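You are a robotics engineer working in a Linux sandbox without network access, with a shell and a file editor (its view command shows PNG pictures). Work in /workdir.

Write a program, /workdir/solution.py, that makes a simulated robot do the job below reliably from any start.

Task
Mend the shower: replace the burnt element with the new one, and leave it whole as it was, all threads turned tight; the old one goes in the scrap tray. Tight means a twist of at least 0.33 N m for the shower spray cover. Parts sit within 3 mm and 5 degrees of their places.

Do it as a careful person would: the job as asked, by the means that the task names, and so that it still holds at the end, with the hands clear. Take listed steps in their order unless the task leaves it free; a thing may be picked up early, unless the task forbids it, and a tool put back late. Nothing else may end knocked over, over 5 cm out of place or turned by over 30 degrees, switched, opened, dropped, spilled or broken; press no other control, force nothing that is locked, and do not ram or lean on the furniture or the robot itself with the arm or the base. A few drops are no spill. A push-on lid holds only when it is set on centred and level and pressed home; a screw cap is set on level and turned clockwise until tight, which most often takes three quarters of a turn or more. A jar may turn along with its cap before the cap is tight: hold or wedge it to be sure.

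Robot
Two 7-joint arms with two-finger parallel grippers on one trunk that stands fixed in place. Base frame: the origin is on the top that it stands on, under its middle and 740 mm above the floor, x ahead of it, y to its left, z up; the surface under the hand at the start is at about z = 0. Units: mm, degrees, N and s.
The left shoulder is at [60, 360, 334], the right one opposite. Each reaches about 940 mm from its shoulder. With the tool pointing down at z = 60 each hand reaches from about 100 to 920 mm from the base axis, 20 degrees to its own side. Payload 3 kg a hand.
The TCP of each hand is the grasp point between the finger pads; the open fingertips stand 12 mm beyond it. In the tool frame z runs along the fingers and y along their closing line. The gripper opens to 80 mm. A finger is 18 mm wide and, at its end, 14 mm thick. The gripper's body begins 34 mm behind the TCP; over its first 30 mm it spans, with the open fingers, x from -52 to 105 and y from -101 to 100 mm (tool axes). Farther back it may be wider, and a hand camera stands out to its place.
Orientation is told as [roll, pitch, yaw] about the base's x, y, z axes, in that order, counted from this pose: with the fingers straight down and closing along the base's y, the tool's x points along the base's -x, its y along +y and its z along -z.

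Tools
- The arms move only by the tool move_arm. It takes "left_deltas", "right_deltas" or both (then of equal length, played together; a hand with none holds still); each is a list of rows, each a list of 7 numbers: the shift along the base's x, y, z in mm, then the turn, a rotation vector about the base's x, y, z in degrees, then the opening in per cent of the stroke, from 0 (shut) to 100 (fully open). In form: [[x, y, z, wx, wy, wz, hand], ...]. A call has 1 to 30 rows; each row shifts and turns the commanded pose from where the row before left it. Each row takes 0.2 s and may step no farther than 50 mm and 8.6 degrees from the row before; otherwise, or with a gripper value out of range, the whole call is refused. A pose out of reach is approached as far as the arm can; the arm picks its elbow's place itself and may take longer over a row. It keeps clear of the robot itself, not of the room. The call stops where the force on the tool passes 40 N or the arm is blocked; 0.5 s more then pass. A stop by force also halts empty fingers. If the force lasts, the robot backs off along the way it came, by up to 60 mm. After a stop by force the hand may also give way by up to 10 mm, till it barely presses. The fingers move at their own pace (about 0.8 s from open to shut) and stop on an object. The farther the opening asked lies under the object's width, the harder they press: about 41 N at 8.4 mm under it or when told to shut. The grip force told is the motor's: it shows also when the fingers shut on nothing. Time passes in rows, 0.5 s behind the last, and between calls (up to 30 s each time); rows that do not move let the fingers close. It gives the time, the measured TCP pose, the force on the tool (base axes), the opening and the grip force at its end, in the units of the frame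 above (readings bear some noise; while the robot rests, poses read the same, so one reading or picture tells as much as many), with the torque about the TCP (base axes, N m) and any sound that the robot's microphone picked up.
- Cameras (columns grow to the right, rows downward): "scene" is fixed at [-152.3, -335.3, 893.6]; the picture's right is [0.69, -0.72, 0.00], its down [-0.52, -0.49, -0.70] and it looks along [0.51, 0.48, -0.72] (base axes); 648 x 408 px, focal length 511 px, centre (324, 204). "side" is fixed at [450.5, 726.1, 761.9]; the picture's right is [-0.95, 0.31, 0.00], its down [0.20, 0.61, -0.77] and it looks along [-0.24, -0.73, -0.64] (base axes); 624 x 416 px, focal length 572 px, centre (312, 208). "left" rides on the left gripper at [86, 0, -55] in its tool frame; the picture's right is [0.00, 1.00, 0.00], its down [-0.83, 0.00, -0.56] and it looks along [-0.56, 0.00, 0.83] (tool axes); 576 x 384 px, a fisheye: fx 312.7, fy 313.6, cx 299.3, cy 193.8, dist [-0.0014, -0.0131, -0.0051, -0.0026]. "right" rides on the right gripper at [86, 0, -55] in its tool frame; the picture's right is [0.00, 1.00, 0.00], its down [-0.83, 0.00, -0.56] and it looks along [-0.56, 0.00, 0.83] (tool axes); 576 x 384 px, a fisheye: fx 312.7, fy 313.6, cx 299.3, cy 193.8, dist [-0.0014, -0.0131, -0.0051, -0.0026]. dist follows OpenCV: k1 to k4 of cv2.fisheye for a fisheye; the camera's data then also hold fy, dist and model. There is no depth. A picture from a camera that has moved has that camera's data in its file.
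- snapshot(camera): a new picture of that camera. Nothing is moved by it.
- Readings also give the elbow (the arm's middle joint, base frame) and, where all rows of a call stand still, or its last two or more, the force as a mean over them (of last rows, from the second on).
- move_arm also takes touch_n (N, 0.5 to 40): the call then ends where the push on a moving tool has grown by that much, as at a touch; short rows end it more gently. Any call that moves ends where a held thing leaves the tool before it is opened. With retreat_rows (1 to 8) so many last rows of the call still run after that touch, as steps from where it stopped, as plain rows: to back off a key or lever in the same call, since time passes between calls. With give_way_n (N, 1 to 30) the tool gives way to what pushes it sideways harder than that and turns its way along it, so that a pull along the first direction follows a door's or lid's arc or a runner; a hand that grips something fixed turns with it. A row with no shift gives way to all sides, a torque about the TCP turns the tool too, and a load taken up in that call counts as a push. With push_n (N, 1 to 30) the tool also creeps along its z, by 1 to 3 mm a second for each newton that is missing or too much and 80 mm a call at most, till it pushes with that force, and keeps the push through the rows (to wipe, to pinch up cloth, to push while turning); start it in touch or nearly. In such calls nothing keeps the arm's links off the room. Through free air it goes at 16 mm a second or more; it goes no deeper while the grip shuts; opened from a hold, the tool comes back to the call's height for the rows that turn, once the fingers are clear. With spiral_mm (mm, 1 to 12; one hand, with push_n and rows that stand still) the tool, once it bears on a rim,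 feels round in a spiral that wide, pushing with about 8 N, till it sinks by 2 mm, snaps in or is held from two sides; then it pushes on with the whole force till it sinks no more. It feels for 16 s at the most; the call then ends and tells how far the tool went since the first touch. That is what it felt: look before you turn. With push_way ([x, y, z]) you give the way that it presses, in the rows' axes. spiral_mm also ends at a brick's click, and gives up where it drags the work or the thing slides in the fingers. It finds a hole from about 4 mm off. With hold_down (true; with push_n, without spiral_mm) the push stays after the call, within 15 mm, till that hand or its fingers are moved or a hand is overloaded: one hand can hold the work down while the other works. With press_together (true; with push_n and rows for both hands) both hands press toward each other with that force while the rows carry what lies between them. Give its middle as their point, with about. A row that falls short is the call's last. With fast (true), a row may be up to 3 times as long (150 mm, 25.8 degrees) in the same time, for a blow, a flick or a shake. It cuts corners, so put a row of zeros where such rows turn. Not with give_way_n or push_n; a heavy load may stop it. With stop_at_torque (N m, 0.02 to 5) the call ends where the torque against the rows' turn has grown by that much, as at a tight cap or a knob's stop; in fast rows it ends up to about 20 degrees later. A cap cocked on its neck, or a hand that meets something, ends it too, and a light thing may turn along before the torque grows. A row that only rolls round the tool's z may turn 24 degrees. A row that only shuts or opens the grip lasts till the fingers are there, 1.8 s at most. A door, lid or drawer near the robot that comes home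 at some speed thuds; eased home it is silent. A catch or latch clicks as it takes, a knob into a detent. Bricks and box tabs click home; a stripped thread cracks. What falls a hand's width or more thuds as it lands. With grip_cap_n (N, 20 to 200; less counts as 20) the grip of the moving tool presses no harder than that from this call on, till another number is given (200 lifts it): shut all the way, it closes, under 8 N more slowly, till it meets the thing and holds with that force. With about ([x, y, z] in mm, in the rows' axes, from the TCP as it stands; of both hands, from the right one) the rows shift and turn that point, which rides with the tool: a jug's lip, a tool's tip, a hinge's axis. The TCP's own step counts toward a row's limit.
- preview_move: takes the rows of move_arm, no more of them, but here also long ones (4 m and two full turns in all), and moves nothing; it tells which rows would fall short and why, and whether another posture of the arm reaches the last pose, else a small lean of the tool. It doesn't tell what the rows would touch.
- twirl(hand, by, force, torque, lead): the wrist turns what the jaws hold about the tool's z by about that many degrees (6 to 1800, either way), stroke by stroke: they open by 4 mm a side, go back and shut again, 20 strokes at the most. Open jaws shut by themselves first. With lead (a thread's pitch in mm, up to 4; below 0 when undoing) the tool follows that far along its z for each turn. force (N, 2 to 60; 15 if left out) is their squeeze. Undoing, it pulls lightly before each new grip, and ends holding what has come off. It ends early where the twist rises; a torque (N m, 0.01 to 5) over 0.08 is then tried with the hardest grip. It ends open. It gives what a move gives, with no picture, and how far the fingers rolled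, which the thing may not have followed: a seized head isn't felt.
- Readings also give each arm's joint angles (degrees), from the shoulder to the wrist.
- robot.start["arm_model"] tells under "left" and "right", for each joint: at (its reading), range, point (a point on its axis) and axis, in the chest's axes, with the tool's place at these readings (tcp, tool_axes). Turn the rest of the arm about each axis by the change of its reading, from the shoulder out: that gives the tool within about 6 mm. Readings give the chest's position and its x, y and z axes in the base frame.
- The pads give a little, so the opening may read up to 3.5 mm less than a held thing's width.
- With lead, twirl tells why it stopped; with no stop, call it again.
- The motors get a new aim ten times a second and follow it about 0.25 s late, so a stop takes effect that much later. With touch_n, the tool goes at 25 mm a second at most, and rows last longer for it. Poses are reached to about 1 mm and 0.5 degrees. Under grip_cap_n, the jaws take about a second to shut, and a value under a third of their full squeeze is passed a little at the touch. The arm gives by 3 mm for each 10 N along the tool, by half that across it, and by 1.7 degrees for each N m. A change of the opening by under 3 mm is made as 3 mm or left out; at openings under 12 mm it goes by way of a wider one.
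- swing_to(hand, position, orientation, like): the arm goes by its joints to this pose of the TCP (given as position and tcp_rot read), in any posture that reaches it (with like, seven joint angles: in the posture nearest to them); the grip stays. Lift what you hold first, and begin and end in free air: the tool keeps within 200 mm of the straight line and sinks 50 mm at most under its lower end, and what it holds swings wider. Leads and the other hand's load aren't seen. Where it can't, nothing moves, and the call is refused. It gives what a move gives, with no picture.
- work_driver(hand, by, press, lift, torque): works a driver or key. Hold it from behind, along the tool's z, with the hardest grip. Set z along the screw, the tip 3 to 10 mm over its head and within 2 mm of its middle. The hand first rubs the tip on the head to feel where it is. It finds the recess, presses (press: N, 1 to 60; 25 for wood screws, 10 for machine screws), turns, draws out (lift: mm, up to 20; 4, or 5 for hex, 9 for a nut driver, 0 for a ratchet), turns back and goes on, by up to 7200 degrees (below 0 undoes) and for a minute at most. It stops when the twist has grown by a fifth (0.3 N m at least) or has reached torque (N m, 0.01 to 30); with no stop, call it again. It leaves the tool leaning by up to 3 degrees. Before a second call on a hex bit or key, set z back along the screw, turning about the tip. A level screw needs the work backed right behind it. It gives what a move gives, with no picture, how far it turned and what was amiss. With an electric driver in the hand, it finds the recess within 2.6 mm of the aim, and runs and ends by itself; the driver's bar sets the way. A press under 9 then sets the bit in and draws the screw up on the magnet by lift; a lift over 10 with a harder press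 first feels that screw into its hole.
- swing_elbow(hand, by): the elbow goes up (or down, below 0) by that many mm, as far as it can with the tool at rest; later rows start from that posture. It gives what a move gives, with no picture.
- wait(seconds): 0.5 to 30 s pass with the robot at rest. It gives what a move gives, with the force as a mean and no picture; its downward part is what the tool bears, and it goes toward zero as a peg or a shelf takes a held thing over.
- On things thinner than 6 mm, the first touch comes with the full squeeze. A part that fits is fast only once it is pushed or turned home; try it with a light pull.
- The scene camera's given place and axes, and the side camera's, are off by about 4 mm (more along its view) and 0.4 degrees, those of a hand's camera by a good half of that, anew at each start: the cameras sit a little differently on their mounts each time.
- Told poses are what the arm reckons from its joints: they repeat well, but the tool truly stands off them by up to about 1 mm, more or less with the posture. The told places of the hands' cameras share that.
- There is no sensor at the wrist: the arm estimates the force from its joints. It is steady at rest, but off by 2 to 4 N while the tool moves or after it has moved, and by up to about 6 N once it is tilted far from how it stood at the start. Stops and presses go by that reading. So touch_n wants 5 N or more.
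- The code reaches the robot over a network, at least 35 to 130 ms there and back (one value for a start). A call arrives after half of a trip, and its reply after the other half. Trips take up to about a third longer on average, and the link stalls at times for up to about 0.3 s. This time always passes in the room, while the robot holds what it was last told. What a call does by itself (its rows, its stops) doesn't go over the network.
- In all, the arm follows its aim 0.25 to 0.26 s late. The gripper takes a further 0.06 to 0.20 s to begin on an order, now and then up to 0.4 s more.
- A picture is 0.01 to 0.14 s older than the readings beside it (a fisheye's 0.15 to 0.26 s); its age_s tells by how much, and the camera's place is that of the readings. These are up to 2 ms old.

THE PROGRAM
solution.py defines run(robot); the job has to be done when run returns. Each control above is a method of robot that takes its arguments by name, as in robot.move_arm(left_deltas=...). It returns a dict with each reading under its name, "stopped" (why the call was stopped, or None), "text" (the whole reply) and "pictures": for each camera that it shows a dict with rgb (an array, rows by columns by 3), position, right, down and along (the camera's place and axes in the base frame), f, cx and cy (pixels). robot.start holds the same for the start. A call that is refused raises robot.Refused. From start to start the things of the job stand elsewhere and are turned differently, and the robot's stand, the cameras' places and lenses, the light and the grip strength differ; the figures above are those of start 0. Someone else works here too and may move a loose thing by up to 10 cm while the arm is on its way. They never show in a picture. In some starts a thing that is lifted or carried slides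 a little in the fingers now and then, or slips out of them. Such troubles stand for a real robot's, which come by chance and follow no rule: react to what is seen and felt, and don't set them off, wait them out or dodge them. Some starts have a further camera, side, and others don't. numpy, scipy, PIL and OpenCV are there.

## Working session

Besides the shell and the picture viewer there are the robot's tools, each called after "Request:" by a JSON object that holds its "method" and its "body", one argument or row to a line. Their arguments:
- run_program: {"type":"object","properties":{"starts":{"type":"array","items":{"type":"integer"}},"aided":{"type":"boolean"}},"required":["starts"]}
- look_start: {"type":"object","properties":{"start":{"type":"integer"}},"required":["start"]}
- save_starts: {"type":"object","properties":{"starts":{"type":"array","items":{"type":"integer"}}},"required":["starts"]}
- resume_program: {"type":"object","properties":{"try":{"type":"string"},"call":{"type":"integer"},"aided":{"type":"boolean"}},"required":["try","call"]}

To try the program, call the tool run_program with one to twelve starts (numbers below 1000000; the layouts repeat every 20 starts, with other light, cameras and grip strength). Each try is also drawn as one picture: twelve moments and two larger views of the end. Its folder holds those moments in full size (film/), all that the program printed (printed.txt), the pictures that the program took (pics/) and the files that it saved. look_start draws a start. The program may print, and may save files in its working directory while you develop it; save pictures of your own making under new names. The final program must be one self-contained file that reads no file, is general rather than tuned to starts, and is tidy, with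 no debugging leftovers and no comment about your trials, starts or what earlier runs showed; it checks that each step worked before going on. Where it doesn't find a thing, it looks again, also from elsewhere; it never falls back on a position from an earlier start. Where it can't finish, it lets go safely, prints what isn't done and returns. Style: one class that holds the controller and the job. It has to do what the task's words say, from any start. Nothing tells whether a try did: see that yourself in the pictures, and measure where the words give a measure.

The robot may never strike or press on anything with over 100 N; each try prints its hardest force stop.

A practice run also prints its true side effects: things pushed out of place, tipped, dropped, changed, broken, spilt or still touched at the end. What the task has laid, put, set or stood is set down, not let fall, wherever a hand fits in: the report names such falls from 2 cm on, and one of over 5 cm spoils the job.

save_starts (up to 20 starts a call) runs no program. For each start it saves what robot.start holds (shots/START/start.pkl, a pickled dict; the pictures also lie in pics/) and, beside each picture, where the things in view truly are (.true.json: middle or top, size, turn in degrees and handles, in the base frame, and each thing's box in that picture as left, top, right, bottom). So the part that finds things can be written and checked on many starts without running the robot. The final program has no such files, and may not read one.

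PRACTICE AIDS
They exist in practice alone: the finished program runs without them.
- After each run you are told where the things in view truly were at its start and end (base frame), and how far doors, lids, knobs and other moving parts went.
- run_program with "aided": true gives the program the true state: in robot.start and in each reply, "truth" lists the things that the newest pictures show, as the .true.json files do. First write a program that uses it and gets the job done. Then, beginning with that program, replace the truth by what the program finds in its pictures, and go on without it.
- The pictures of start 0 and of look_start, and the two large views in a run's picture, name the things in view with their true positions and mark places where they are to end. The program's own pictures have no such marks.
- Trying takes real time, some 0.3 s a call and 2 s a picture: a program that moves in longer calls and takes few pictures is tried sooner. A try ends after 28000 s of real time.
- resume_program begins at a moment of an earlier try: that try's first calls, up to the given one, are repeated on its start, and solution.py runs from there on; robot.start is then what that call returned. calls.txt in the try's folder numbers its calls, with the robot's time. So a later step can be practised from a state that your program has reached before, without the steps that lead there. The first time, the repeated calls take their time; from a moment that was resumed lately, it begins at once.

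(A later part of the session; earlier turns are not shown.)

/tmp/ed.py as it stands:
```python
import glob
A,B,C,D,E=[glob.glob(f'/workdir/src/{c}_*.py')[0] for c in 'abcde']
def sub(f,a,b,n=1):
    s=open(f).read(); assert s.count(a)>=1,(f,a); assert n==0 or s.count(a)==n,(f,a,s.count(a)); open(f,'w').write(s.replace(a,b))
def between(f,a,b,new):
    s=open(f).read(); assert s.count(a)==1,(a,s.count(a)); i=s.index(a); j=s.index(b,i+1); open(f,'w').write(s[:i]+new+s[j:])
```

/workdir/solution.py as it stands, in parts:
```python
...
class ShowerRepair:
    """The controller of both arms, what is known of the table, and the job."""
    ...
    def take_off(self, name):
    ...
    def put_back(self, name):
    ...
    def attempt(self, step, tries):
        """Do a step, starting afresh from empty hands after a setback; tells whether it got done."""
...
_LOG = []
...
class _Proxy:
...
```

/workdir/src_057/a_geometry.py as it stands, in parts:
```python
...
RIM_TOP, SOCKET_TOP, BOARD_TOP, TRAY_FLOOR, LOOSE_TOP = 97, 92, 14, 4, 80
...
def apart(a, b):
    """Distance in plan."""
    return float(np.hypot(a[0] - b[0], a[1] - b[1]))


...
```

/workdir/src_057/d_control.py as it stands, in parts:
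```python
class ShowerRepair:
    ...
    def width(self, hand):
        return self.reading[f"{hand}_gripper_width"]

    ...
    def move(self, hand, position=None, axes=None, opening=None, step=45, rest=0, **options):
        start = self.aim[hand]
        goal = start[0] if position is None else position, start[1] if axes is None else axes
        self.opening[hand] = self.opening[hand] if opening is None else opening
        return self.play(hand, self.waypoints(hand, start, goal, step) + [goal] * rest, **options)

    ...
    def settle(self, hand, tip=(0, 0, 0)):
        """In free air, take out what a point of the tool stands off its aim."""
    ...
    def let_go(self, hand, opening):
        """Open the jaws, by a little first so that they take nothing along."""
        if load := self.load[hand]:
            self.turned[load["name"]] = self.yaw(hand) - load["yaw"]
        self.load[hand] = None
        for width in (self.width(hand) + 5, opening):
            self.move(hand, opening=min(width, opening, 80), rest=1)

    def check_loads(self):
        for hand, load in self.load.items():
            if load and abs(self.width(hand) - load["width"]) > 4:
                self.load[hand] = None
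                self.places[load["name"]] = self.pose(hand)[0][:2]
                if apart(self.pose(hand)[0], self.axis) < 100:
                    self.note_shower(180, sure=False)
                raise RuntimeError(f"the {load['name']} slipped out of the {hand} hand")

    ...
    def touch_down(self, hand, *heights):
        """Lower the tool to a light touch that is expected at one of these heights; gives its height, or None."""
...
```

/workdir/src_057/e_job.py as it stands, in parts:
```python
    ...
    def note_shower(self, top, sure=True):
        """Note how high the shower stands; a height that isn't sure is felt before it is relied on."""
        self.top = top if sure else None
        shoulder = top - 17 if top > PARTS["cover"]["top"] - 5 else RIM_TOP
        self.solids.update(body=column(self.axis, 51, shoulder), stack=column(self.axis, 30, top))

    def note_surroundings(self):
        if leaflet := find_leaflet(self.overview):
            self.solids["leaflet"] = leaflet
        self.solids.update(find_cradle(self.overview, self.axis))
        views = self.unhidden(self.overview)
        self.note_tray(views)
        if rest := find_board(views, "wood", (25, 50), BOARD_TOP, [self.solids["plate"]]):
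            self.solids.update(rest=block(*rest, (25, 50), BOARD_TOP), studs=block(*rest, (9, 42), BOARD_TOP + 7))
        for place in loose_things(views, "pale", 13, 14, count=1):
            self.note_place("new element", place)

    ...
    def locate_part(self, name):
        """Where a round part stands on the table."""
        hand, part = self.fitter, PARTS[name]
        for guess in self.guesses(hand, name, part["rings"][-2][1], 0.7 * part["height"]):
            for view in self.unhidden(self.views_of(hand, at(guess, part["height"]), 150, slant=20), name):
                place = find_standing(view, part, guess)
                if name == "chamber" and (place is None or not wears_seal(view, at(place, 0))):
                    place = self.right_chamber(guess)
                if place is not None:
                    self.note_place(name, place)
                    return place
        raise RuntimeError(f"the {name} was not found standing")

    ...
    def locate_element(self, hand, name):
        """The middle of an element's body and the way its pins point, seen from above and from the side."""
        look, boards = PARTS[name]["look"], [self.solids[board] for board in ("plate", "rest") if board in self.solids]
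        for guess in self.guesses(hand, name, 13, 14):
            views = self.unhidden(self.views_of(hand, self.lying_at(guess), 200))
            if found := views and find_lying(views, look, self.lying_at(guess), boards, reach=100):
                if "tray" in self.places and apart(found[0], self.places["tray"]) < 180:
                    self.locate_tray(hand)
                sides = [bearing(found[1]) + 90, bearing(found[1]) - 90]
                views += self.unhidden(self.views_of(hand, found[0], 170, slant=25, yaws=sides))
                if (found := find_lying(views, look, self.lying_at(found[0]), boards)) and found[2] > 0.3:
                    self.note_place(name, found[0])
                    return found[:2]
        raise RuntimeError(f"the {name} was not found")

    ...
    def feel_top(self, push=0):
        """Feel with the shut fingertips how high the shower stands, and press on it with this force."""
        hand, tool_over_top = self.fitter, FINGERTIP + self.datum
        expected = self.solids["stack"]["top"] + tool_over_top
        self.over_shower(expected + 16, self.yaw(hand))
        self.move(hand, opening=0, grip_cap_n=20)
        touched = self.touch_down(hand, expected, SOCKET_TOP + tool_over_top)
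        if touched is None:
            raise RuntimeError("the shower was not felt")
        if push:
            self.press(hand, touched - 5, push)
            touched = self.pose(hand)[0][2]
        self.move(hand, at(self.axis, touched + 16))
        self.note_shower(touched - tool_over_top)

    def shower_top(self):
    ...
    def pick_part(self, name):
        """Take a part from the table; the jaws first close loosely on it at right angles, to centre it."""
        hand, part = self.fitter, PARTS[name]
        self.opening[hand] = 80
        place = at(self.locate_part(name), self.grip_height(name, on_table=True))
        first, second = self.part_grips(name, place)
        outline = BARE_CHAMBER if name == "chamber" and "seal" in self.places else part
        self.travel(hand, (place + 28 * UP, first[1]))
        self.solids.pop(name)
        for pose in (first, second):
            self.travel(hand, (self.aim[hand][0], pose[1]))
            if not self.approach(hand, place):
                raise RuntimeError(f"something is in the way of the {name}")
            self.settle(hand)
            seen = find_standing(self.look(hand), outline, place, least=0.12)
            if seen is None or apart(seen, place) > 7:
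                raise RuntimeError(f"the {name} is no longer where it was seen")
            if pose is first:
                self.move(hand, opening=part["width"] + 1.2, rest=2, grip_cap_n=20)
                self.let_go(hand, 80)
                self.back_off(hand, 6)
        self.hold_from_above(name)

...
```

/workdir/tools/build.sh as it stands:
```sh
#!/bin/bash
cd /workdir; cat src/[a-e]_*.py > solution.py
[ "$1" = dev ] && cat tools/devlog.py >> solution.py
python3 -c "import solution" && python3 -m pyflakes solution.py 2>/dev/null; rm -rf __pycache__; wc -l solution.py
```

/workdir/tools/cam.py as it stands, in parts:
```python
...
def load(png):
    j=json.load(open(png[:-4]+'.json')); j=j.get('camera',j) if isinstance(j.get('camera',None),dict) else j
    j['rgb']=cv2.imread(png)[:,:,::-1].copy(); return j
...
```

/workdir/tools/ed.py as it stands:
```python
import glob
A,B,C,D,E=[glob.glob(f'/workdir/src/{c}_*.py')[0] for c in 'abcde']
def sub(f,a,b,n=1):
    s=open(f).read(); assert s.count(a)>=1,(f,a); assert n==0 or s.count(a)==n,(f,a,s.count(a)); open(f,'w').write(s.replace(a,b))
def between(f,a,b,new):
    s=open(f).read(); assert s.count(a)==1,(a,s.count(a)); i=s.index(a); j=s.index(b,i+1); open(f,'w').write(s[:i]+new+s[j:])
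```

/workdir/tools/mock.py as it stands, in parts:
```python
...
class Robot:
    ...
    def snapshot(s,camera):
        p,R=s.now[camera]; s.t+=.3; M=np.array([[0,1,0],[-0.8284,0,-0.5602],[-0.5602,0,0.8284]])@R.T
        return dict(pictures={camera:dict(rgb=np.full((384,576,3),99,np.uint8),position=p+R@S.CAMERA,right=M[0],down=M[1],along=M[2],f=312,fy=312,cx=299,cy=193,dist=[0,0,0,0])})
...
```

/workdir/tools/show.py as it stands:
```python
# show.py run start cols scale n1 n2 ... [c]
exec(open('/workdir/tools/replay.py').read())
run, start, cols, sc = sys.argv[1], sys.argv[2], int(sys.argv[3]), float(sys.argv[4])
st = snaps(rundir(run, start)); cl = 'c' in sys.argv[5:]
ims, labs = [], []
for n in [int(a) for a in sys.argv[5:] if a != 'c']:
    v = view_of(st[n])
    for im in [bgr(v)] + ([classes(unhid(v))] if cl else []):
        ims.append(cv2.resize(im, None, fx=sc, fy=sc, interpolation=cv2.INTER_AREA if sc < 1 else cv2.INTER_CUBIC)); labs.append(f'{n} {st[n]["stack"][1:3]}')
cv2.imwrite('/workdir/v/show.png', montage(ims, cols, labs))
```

```bash
cd /workdir; awk '/put_back\(chamber/{f=1} f' runs/058_start183/log.txt | grep -v "arc(\|approach" | sed 's/ J\[.*\] / /' | cut -c1-210 | awk '/hold_from_above/{f=1} f' | head -75
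```

```text
        hold_from_above(chamber)
          grip(right, 43.50, 20)
            #353 move_ r n3 grip_cap_n=20 t533 [441.4,-199.9,47.3] [0.0,-0.3,67.8] F[-1.4,1.71,1.1] w42.2 g18.2 
          grip -> True
      over_shower(190, 110.00)
        #354 move_ r n2  t534 [440.9,-200.1,127.0] [0.0,-0.2,67.7] F[-0.9,0.9,0.4] w42.2 g18.2 
        #355 move_ r n14  t537 [274.3,99.9,204.9] [-0.1,-0.1,110.2] F[-0.6,1.0,1.3] w42.2 g17.8 
        #356 move_ r n1  t538 [275.0,100.1,189.9] [-0.1,-0.1,110.0] F[-0.6,0.1,0.0] w42.2 g18.4 
      lower_in(chamber, [0.00 0.00 47.0])
          #357 move_ r n10 touch_n=9 t541 [274.3,99.7,144.4] [-0.2,0.3,110.1] F[-1.2,1.6,-0.1] w42.2 g18.0 
        touch_down(right, 133.70)
            #358 move_ r n3 touch_n=9 t542 [274.2,99.8,137.7] [-0.2,0.3,110.1] F[-0.5,1.5,-0.4] w42.2 g17.8 
          press(right, 127.70, 4.50)
            #359 move_ r n3  t543 [274.2,99.8,137.8] [-0.2,0.3,110.1] F[-0.46,1.29,-0.46] w42.2 g17.8 
            #360 move_ r n3  t544 [274.0,99.9,135.8] [-0.2,0.3,110.1] F[-2.26,1.08,1.15] w42.2 g17.9 
            #361 move_ r n3  t545 [274.4,100.1,134.3] [-0.3,0.4,110.1] F[-1.57,1.14,1.44] w42.2 g18.3 
            #362 move_ r n3  t546 [274.5,100.2,133.6] [-0.2,0.3,110.1] F[-0.88,1.99,3.06] w42.2 g18.0 
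            #363 move_ r n3  t548 [274.7,100.3,133.5] [-0.2,0.2,110.1] F[-0.9,1.41,6.2] w42.2 g18.0 
          press -> (6.66, False)
          #364 move_ r n1  t548 [274.6,100.3,133.7] [-0.2,0.3,110.1] F[-1.4,2.7,2.3] w42.2 g18.1 
        touch_down -> 133.50
      lower_in -> 0.80
      press_home(chamber)
        press(right, 126.70, 36)
          #365 move_ r n3  t550 [274.7,100.4,133.7] [-0.2,0.3,110.1] F[-1.42,2.89,2.05] w42.2 g18.7 
          #366 move_ r n3  t551 [274.8,100.4,133.6] [-0.2,0.3,110.1] F[-1.4,2.36,3.96] w42.2 g18.3 
          #367 move_ r n3  t552 [275.0,100.5,133.5] [-0.2,0.2,110.1] F[-1.62,1.37,6.27] w42.2 g18.3 
          #368 move_ r n3  t553 [275.2,100.5,133.5] [-0.1,0.2,110.0] F[-2.32,-0.57,10.99] w42.2 g18.9 
          #369 move_ r n3  t554 [275.1,100.4,133.5] [-0.2,0.1,110.0] F[-1.2,0.12,12.7] w42.2 g18.2 
          #370 move_ r n3  t555 [275.2,100.3,133.4] [-0.2,0.0,110.0] F[-2.41,0.4,16.82] w42.2 g18.2 
          #371 move_ r n3  t556 [275.4,100.4,133.4] [-0.2,0.0,110.0] F[-3.02,-0.04,19.26] w42.2 g17.7 
          #372 move_ r n3  t558 [275.2,100.3,133.3] [-0.4,0.0,110.0] F[-1.71,0.29,20.89] w42.2 g18.8 
          #373 move_ r n3  t558 [275.3,99.6,131.5] [-0.8,0.2,110.0] F[-1.95,-2.33,21.63] w42.2 g18.0 {'stopped': 'stopped in row 3 (right hand): the force on the tool passed its limit at 40 N (the readings are 
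        press -> (36, True)
        #374 move_ r n1  t559 [275.3,99.6,131.6] [-0.7,0.2,110.1] F[-4.12,-1.02,3.18] w42.2 g17.8 
      press_home -> True
      leave_in_shower(chamber, 0)
        #375 move_ r n2  t560 [273.3,99.0,131.6] [-0.9,0.2,110.1] F[-8.47,-3.78,3.01] w45.8 g0.1 
        #376 move_ r n2  t563 [264.0,95.3,131.0] [-1.4,0.3,110.4] F[-19.47,-10.33,4.92] w66.1 g0.1 
      sits(chamber, True)
        feel_top()
          over_shower(168.70, 110.40)
            #377 move_ r n2  t564 [275.6,100.6,180.4] [-0.7,-0.1,109.9] F[-0.8,0.3,-1.4] w70.0 g0.1 {'heard': 'pop'}
            #378 move_ r n2  t564 [286.1,104.7,180.8] [1.0,-0.5,109.9] F[-2.0,1.2,0.5] w70.0 g0.1 
            #379 move_ r n1  t565 [286.2,104.6,169.0] [1.0,-0.5,109.9] F[-0.5,0.8,1.7] w70.0 g0.0 
          #380 move_ r n1 grip_cap_n=20 t571 [285.4,104.1,169.3] [1.4,-0.3,109.9] F[-3.8,0.15,0.84] w48.0 g18.1 
          touch_down(right, 152.70, 104.70)
              #381 move_ r n5 touch_n=9 t572 [283.4,104.1,160.6] [1.7,-0.2,110.0] F[-1.6,0.0,2.2] w42.7 g17.4 {'stopped': "stopped in row 5 (right hand): the force on the tool changed by as much as was asked; t
              #382 move_ r n4 touch_n=9 t574 [274.1,100.4,155.5] [1.7,-0.3,110.0] F[-1.0,1.0,0.9] w42.2 g17.1 
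            press(right, 146.70, 4.50)
              #383 move_ r n3  t575 [274.2,100.2,155.3] [1.7,-0.3,110.0] F[-0.96,0.94,0.76] w42.2 g17.1 
              #384 move_ r n3  t576 [274.2,100.1,154.1] [1.7,-0.3,110.0] F[-0.73,0.46,0.47] w42.2 g17.5 
              #385 move_ r n3  t577 [274.3,100.2,152.5] [1.7,-0.2,110.0] F[-0.65,1.23,0.23] w42.2 g17.4 
              #386 move_ r n3  t578 [274.3,100.1,151.4] [1.7,-0.3,110.0] F[-0.62,1.33,0.9] w42.2 g17.3 
              #387 move_ r n3  t580 [274.8,99.3,149.9] [1.7,-0.2,110.0] F[-2.14,0.23,1.96] w42.2 g16.9 
              #388 move_ r n3  t581 [274.7,99.6,148.2] [1.7,-0.2,110.0] F[-1.54,0.39,2.2] w42.2 g17.3 
              #389 move_ r n3  t582 [274.8,99.6,147.0] [1.7,-0.3,110.0] F[-1.18,0.23,2.02] w42.2 g16.7 
              #390 move_ r n3  t583 [274.9,99.8,146.9] [1.6,-0.3,110.0] F[-1.91,-0.94,6.26] w42.2 g17.1 
            press -> (5.50, False)
            #391 move_ r n1  t584 [274.9,99.8,146.9] [1.7,-0.3,110.0] F[-1.2,0.2,2.1] w42.2 g17.5 
          touch_down -> 146.90
          #392 move_ r n1  t584 [274.7,99.6,162.7] [1.7,-0.3,110.0] F[-0.7,1.0,-1.4] w42.2 g17.4 
      sits -> False
      pick_part(chamber)
        locate_part(chamber)
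          views_of(right, [441.3 -199.7 55.0], 150, slant=20)
            #394 move_ r n11  t588 [432.1,-176.5,249.7] [0.0,1.6,110.1] F[-1.9,1.8,0.7] w80.0 g0.2 
            #395 move_ r n3  t589 [432.0,-176.9,159.6] [0.1,1.7,110.1] F[-1.2,0.9,1.9] w80.0 g0.2 
            #396 move_ r n1  t589 [431.9,-176.9,159.9] [0.0,1.7,110.1] F[-1.16,0.66,1.38] w80.0 g0.1 
            #397 snap right
          views_of -> (<view>)
          find_standing(<view>, {top:140,below:133,height:55,depth:8,width:43.50,grip:20,push:36,look:blue,rings:((31, 22), (55, 22))}, [441.3 -199.7])
            outline ([429.3 -211.7], 0.00)
          right_chamber([441.3 -199.7])
            views_of(right, [441.3 -199.7 27.0], 170, slant=30, yaws=(7.81))
```

View /workdir/runs/058_start183/film.png

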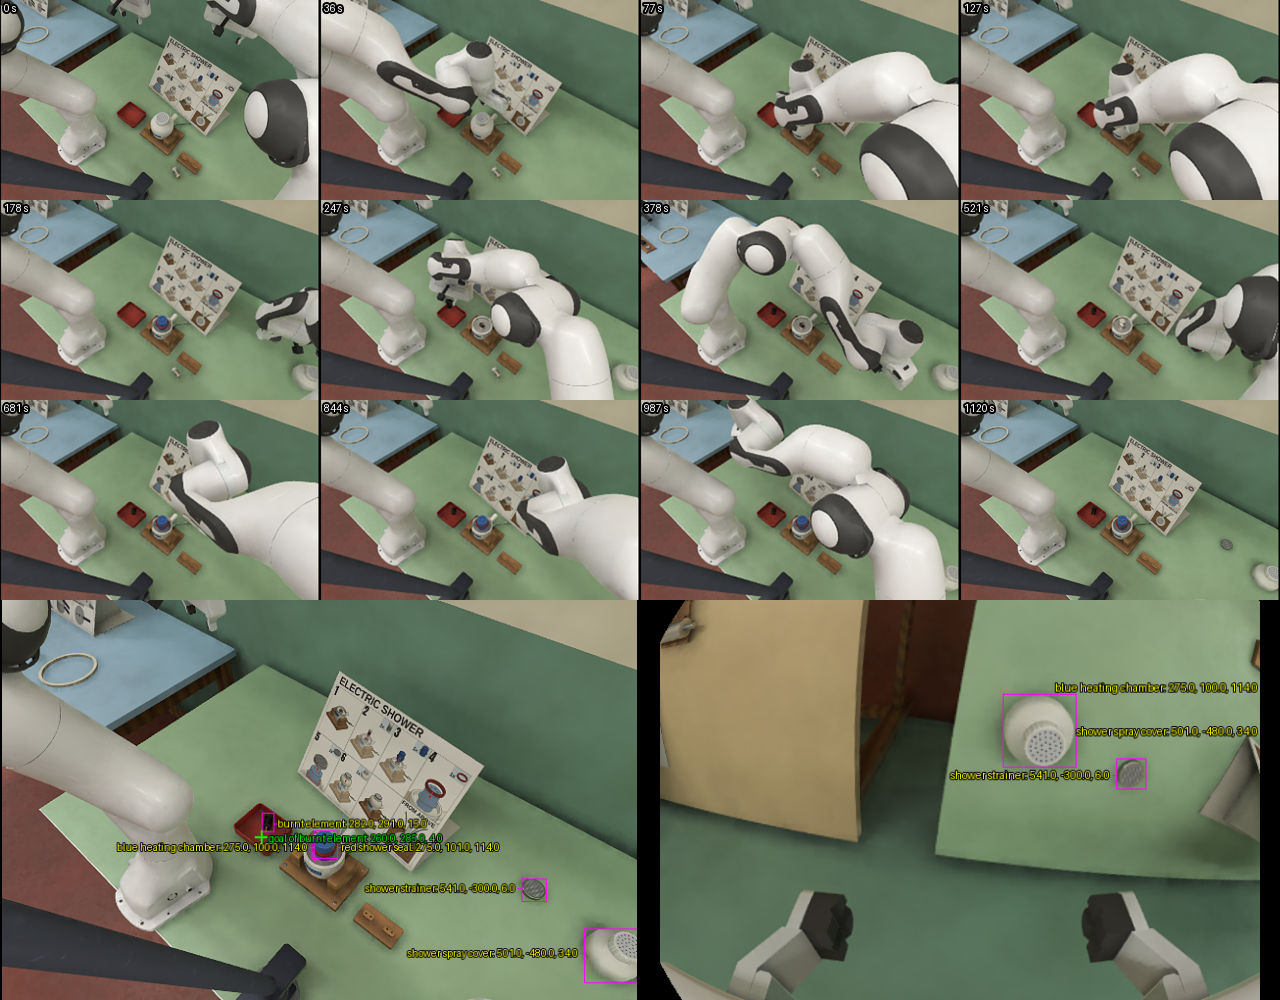

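```bash
cd /workdir; cat > /tmp/t2.py <<'EOF'
import glob, re, numpy as np
for d in sorted(glob.glob('/workdir/runs/0[345][3-8]_start*')):
    if not re.search('0(38|43|44|58)', d): continue
    try: L = open(d + '/log.txt').read().split('\n')
    except: continue
    out = []
    for i, l in enumerate(L):
        m = re.match(r'\s*leave_in_shower\((\w[\w ]*),', l)
        if m:
            prev = next(x for x in L[i::-1] if re.match(r'\s*#\d+ move', x)); nxt = [x for x in L[i:i+4] if re.match(r'\s*#\d+ move', x)][:2]
            w = re.search(r' w([\d.]+)', prev)[1]
            F = [np.hypot(*eval(re.search(r' F(\[.*?\])', x)[1])[:2]) for x in nxt]
            if m[1] == 'chamber' or max(F) > 5: out.append(f'{m[1][:3]} w{w} F{max(F):.0f}')
    print(d[-12:], ' | '.join(out))
EOF
python3 /tmp/t2.py | awk '{printf "%s%s", $0, (NR%2? "\t\t":"\n")}'; for s in 174 194; do grep -n "at 40 N" -B3 runs/058_start$s/log.txt | sed 's/ J\[.*\] / /' | cut -c1-150; done
```

```text
038_start103 cha w43.0 F1		038_start106 cha w42.8 F2
038_start110 cha w42.4 F1		038_start113 
038_start115 cha w43.6 F2		038_start116 cha w43.7 F3
038_start117 cha w43.3 F1		038_start118 cha w42.4 F1
038_start119 cha w42.3 F1		038_start125 cha w42.9 F2
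038_start127 		038_start132 
043_start140 cha w43.7 F1		043_start141 cha w42.3 F2
043_start142 cha w42.2 F3		043_start143 cha w42.9 F2
043_start144 cha w43.3 F3		043_start145 cha w42.3 F2
043_start146 cha w42.8 F1		043_start147 cha w43.5 F1
043_start148 cha w42.3 F1		043_start149 cha w42.3 F1
043_start150 cha w43.2 F0		043_start151 cha w43.7 F1
044_start152 cha w43.5 F2		044_start153 cha w43.2 F0
044_start154 		044_start155 cha w42.3 F2
044_start156 cha w42.6 F2		044_start157 cha w43.2 F1
044_start158 cha w42.5 F2		044_start159 cha w42.3 F1
044_start172 cha w43.6 F1		044_start173 cha w42.9 F2
044_start174 		044_start177 cha w43.2 F1
058_start113 cha w43.5 F2		058_start127 cha w43.7 F3
058_start132 cha w43.6 F1		058_start154 cha w43.2 F1
058_start174 cha w43.2 F2		058_start180 cha w42.4 F1
058_start181 cha w42.3 F2		058_start183 cha w42.2 F22
058_start185 cha w43.4 F2		058_start186 cha w42.9 F1
058_start187 cha w42.2 F3		058_start194 cha w43.3 F3
1164-              #507 move_ l n3  t729 [224.8,-49.3,157.5] [0.1,-0.1,-113.3] F[1.11,0.08,-0.11] w56.7 g37.1 {'head pan,tilt': [7.5,70.1]}
1165-              #508 move_ l n3  t730 [224.8,-49.6,155.7] [0.0,-0.1,-113.3] F[1.41,0.83,-1.22] w56.7 g37.0 {'head pan,tilt': [7.5,70.1]}
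1166-              #509 move_ l n3  t731 [224.7,-49.6,153.7] [0.1,-0.1,-113.3] F[1.69,0.85,-1.95] w56.7 g37.3 {'head pan,tilt': [7.5,70.1]}
1167:              #510 move_ l n3  t732 [225.3,-50.0,152.5] [0.1,-0.2,-113.3] F[6.67,-7.04,-12.27] w56.6 g36.1 {'stopped': 'stopped in row 3 (left ha
1183-          #520 move_ l n1  t750 [225.3,-49.7,153.3] [-0.1,0.1,27.6] F[-0.4,-1.9,1.3] w75.8 g0.1 
1184-          #521 move_ l n1  t751 [224.3,-49.9,153.2] [-0.1,0.1,27.6] F[-0.9,-2.0,1.6] w75.8 g0.0 
1185-        grip(left, 57, 25)
1186:          #522 move_ l n3 grip_cap_n=25 t752 [224.5,-50.8,153.9] [0.1,0.2,27.6] F[-1.06,-0.64,2.4] w57.0 g14.2 {'stopped': 'stopped in row 1 (lef
```

```bash
cd /workdir; for s in 127 132; do grep -B22 "no longer where" runs/058_start$s/log.txt | grep "find_standing ->\|locate_part ->\|outline\|approach(\|!!.*longer" | uniq | cut -c1-120; echo; done; grep -h -A40 "feel_top(" runs/058_start*/log.txt | grep -B1 "touch_down ->" | grep -o " w[0-9.]*" | sort | uniq -c | sort -rn | head -20 | tr '\n' ' '; grep -h "twirl" runs/058_start*/log.txt | grep -o "'stopped': [\"'][^;]\{0,110\}" | sort | uniq -c
```

```text
            outline ([499.0 -320.6], 0.78)
          find_standing -> [499.0 -320.6]
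        locate_part -> [499.0 -320.6]
        approach(right, [499.0 -320.6 14.5])
          outline ([487.0 -332.6], 0.00)
        !! RuntimeError: the strainer is no longer where it was seen
      !! RuntimeError: the strainer is no longer where it was seen

            outline ([511.6 -386.7], 0.46)
          find_standing -> [511.6 -386.7]
          approach(right, [511.6 -387.7 59.0])
            outline ([507.0 -378.2], 0.14)
          find_standing -> [507.0 -378.2]
          !! RuntimeError: the cover is no longer where it was seen
        !! RuntimeError: the cover is no longer where it was seen
      !! RuntimeError: the cover is no longer where it was seen
            outline ([511.9 -386.4], 0.47)
          find_standing -> [511.9 -386.4]
          approach(right, [511.8 -387.2 59.0])
            outline ([506.6 -380.1], 0.14)
          find_standing -> [506.6 -380.1]
          !! RuntimeError: the cover is no longer where it was seen
        !! RuntimeError: the cover is no longer where it was seen
      !! RuntimeError: the cover is no longer where it was seen

     60  w0.0       2  w0.8       2  w0.7       1  w42.2       1  w0.9       1  w0.6       1  w0.4       1  w0.2       1 'stopped': 'the twist at the wrist rose to the torque asked for','fingers rolled': 163.0,'strokes': 3}
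      1 'stopped': 'the twist at the wrist rose to the torque asked for','fingers rolled': 210.0,'strokes': 3}
      1 'stopped': 'the twist at the wrist rose to the torque asked for','fingers rolled': 213.0,'strokes': 3}
      3 'stopped': 'the twist at the wrist rose to the torque asked for','fingers rolled': 233.0,'strokes': 3}
      2 'stopped': 'the twist at the wrist rose to the torque asked for','fingers rolled': 241.0,'strokes': 3}
      1 'stopped': 'the twist at the wrist rose to the torque asked for','fingers rolled': 242.0,'strokes': 3}
      1 'stopped': 'the twist at the wrist rose to the torque asked for','fingers rolled': 262.0,'strokes': 3}
      1 'stopped': 'the twist at the wrist rose to the torque asked for','head pan,tilt': [7.5,70.1],'fingers rolled': 237.0,'stro
```

```bash
cd /workdir; cat > /tmp/t3.py <<'EOF'
import glob, re, numpy as np
for top in (154, 143):
  o = []
  for d in sorted(glob.glob('/workdir/runs/0*_start*')):
    if not re.search('/0(43|44|58)', d): continue
    log = open(d + '/log.txt').read()
    for m in re.finditer(r'#(\d+) snap \w+\n\s*find_standing\(<view>, \{top:%d.*?\}, \[([-\d. ]+)\], least.*\n\s*outline \(\[([-\d. ]+)\], ([-\d.]+)' % top, log):
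        near = np.array(m[2].split(), float)[:2]; old = np.array(m[3].split(), float)
        o.append((float(m[4]), round(float(np.hypot(*(near - old))), 1), d[-12:], m[1]))
  print(top, len(o), sorted(o)[:12]); print('  by error', sorted(o, key=lambda x: -x[1])[:8])
EOF
python3 /tmp/t3.py; N=$(grep -B1 "find_standing(<view>, {top:154.*least" runs/058_start132/log.txt | grep -o "#[0-9]* snap" | tr -dc '0-9\n' | head -3); python3 tools/show.py 058 132 2 0.8 $N c
```

```text
154 74 [(0.14, 8.8, '058_start132', '550'), (0.14, 10.6, '058_start132', '519'), (0.3, 1.9, '058_start154', '509'), (0.31, 0.9, '043_start140', '518'), (0.31, 2.3, '043_start145', '477'), (0.32, 1.4, '043_start140', '556'), (0.34, 0.9, '043_start142', '470'), (0.34, 0.9, '043_start149', '401'), (0.34, 1.4, '058_start181', '408'), (0.35, 0.7, '043_start140', '506'), (0.35, 0.8, '044_start177', '611'), (0.35, 1.2, '043_start140', '544')]
  by error [(0.14, 10.6, '058_start132', '519'), (0.14, 8.8, '058_start132', '550'), (0.36, 2.5, '043_start144', '506'), (0.31, 2.3, '043_start145', '477'), (0.4, 2.3, '058_start194', '482'), (0.3, 1.9, '058_start154', '509'), (0.44, 1.8, '044_start153', '475'), (0.35, 1.8, '058_start174', '498')]
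143 75 [(0.0, 17.0, '043_start144', '396'), (0.0, 17.0, '058_start127', '421'), (0.29, 5.5, '043_start144', '425'), (0.35, 3.6, '058_start132', '451'), (0.42, 1.8, '043_start149', '342'), (0.43, 1.5, '058_start180', '391'), (0.43, 2.1, '043_start143', '412'), (0.43, 2.2, '058_start127', '453'), (0.45, 1.6, '058_start181', '347'), (0.47, 1.6, '044_start156', '408'), (0.48, 1.7, '044_start173', '410'), (0.49, 1.5, '044_start158', '636')]
  by error [(0.0, 17.0, '043_start144', '396'), (0.0, 17.0, '058_start127', '421'), (0.29, 5.5, '043_start144', '425'), (0.35, 3.6, '058_start132', '451'), (0.62, 3.0, '043_start144', '454'), (0.62, 3.0, '043_start151', '373'), (0.64, 2.7, '044_start177', '525'), (0.55, 2.7, '058_start185', '434')]
```

View /workdir/v/show.png

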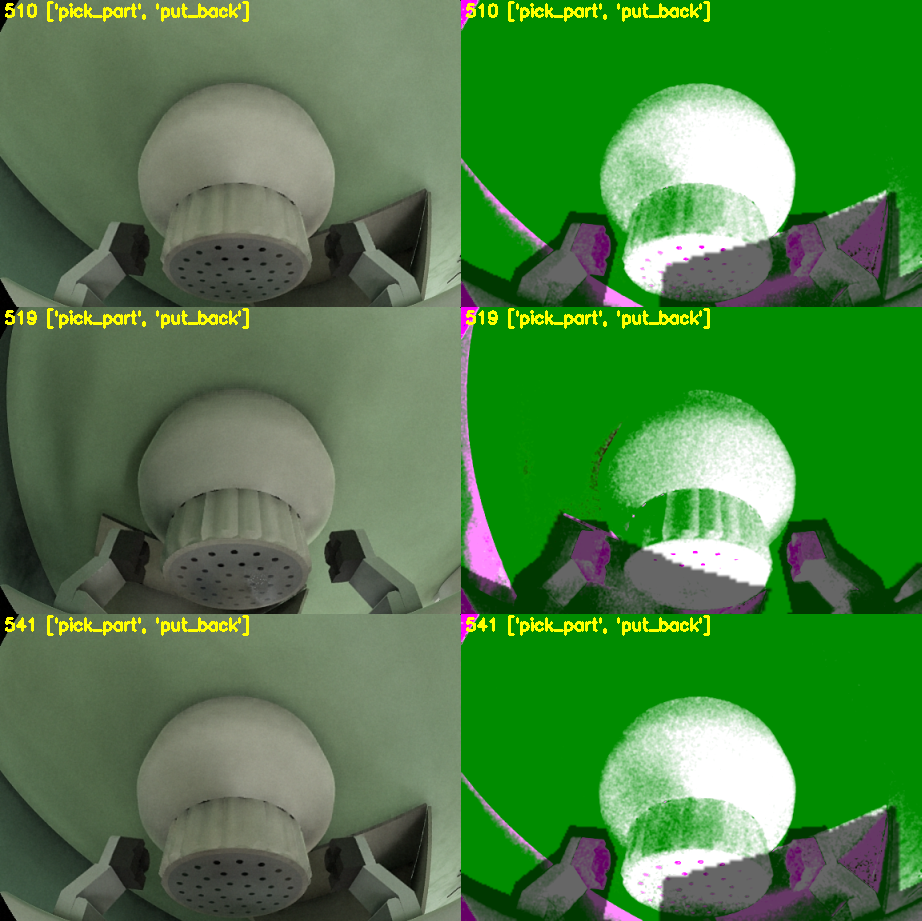

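```bash
cd /workdir; cat > /tmp/e.py <<'EOF'
exec(open('/workdir/tools/ed.py').read())
sub(E, '''outline, place, least=0.12)
            if seen is None or apart(seen, place) > 7:''', '''outline, place, least=0.07)
            if seen is None or apart(seen, place) > 7 + 4 * self.retries:''')
sub(E, '''        self.move(hand, opening=0, grip_cap_n=20)
        touched = self.touch_down(hand, expected, SOCKET_TOP + tool_over_top)
        if touched is None:
            raise RuntimeError("the shower was not felt")
''', '''        self.move(hand, opening=0, grip_cap_n=20)
        self.settle(hand)
        touched = self.touch_down(hand, expected, SOCKET_TOP + tool_over_top)
        if touched is None:
            raise RuntimeError("the shower was not felt")
        if self.width(hand) > 10:
            self.let_go(hand, 80)
            self.doubt_shower()
            raise RuntimeError("a part had clung to the fingers")
''')
sub(E, '''    def note_surroundings(self):''', '''    def doubt_shower(self):
        """Allow for a stray part that may have landed on the shower."""
        self.note_shower(180, sure=False)

    def note_surroundings(self):''')
sub(D, "                    self.note_shower(180, sure=False)", "                    self.doubt_shower()")
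sub(E, '''        raise RuntimeError(f"the {name} was not found standing")''', '''        self.doubt_shower()
        raise RuntimeError(f"the {name} was not found standing")''')
sub(E, '''        raise RuntimeError(f"the {name} was not found")''', '''        self.doubt_shower()
        raise RuntimeError(f"the {name} was not found")''')
EOF
python3 /tmp/e.py; sed -n '/^def run/,$p' tools/devlog.py; cat exp/drop2.py
```

```text
def run(robot):
    import pickle
    p = _Proxy(robot); job = p.job = ShowerRepair(p)
    try: job.mend()
    except Exception:
        _LOG.append(_tb.format_exc()); print('FAILED', _tb.format_exc().splitlines()[-1], 'call', p.n)
    finally:
        print('t', job.reading['t'], 'calls', p.n)
        open('log.txt', 'w').write('\n'.join(_LOG) + '\n'); pickle.dump(p.states, open('states.pkl', 'wb'))
def truth(job):
    out = {}
    for cam in ('scene', 'right'):
        for t in job.robot.r.snapshot(camera=cam).get('truth') or []:
            if 'centre' in t: out[t['name']] = t
    return out
def body(job):
    h, name = job.fitter, 'chamber'
    job.places[name] = job.pose(h)[0][:2]; job.opening[h] = 80
    job.back_off(h, 30); job.note_place(name, job.pose(h)[0]); job.note_shower(133)
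    for i, (z, k) in enumerate(((100, 0), (140, 2), (140, 3), (170, 2), (200, 3), (200, 2), (240, 3), (240, 2))):
        try:
            job.pick_part(name)
        except RuntimeError as e:
            print('no pick', name, e); job.withdraw(); break
        p, R = job.pose(h)
        job.move(h, at(p, z))
        goal = at((430, -330) if i % 2 == 0 else (450, -150), z), R
        poses = job.waypoints(h, job.aim[h], goal, STRIDE)[:k + 3]
        rows = job.rows(h, poses)
        for r in rows[k:]: r[6] = 52 / 0.8
        job.load[h] = None; job.opening[h] = 52
        job.reading = job.robot.move_arm(**{h + '_deltas': rows}); job.aim[h] = job.pose(h)
        job.reading = job.robot.wait(seconds=2)
        job.views_of(h, at(job.pose(h)[0], 0), 330)
        t = truth(job)
        print(z, k, 'from', poses[k][0].round(), '->', [(n[:4], v['centre'], v['tilt']) for n, v in t.items() if 'chamber' in n or 'seal' in n])
        c = t.get('blue heating chamber')
        if not c or c['tilt'] > 10: break
        job.note_place(name, np.array(c['centre']))
```

```bash
cd /workdir; cat > tools/inject.py <<'EOF'

_call = _Proxy.__getattr__
def _inj(s, name):
    f = _call(s, name)
    if name != 'move_arm': return f
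    def g(**k):
        job = s.job; h = job.fitter
        rows = k.get(f'{h}_deltas')
        if rows and job.load[h] and job.load[h]['name'] == 'chamber' and not s.plan['done'] and len(rows) >= 5 and np.linalg.norm(np.sum(rows, 0)[:2]) > 60 and s.plan['phase'] == s.plan['when']:
            i = min(s.plan['row'], len(rows) - 3); s.plan['done'] = True
            rows = rows[:i + 3]
            for r in rows[i:]: r[6] = 54 / 0.8
            k[f'{h}_deltas'] = rows; job.opening[h] = 54
            r = f(**k); r['stopped'] = 'injected'; s.r.wait(seconds=1.5)
            print('dropped in', s.plan, 'at', r[h + '_position'], 'call', s.n)
            return r
        return f(**k)
    return g
_Proxy.__getattr__ = _inj
def run(robot):
    import pickle
    p = _Proxy(robot); job = p.job = ShowerRepair(p)
    rng = np.random.default_rng(int(abs(sum(robot.start['left_position']) + sum(robot.start['right_position'])) * 10))
    p.plan = dict(done=False, phase='off', when=str(rng.choice(['off', 'off', 'back'])), row=int(rng.integers(1, 7)))
    def seen():
        t = [t for c in ('scene',) for t in robot.snapshot(camera=c).get('truth') or [] if 'seal' in t['name'] or 'chamber' in t['name']]
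        return [(x['name'][:4], x['centre'], x['tilt']) for x in t]
    try:
        for what, step in [('prepare', job.prepare), ('cover', lambda: job.take_off('cover')), ('strainer', lambda: job.take_off('strainer')),
                           ('off', lambda: job.take_off('chamber')), ('back', lambda: job.put_back('chamber')), ('seal', job.fit_seal), ('clear', job.withdraw)]:
            p.plan['phase'] = what
            if not job.attempt(step, 5): print('NOT DONE', what); break
        print(seen())
    except Exception:
        _LOG.append(_tb.format_exc()); print('FAILED', _tb.format_exc().splitlines()[-1], 'call', p.n)
    finally:
        print('t', job.reading['t'], 'calls', p.n)
        open('log.txt', 'w').write('\n'.join(_LOG) + '\n'); pickle.dump(p.states, open('states.pkl', 'wb'))
EOF
tools/build.sh; (timeout 200 python3 -u tools/mock.py 3 0 1 2>&1 | tail -2 | cut -c1-150); tools/build.sh dev; cat tools/inject.py >> solution.py; python3 -c "import solution"; rm -rf __pycache__
```

```text
1754 solution.py
The shower is mended.
layout 3 t 642 calls 414 ['new element', 'chamber', 'strainer', 'cover'] 0 {'burnt element': [260.0, 285.0]} tray [260. 285.]
1832 solution.py
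```

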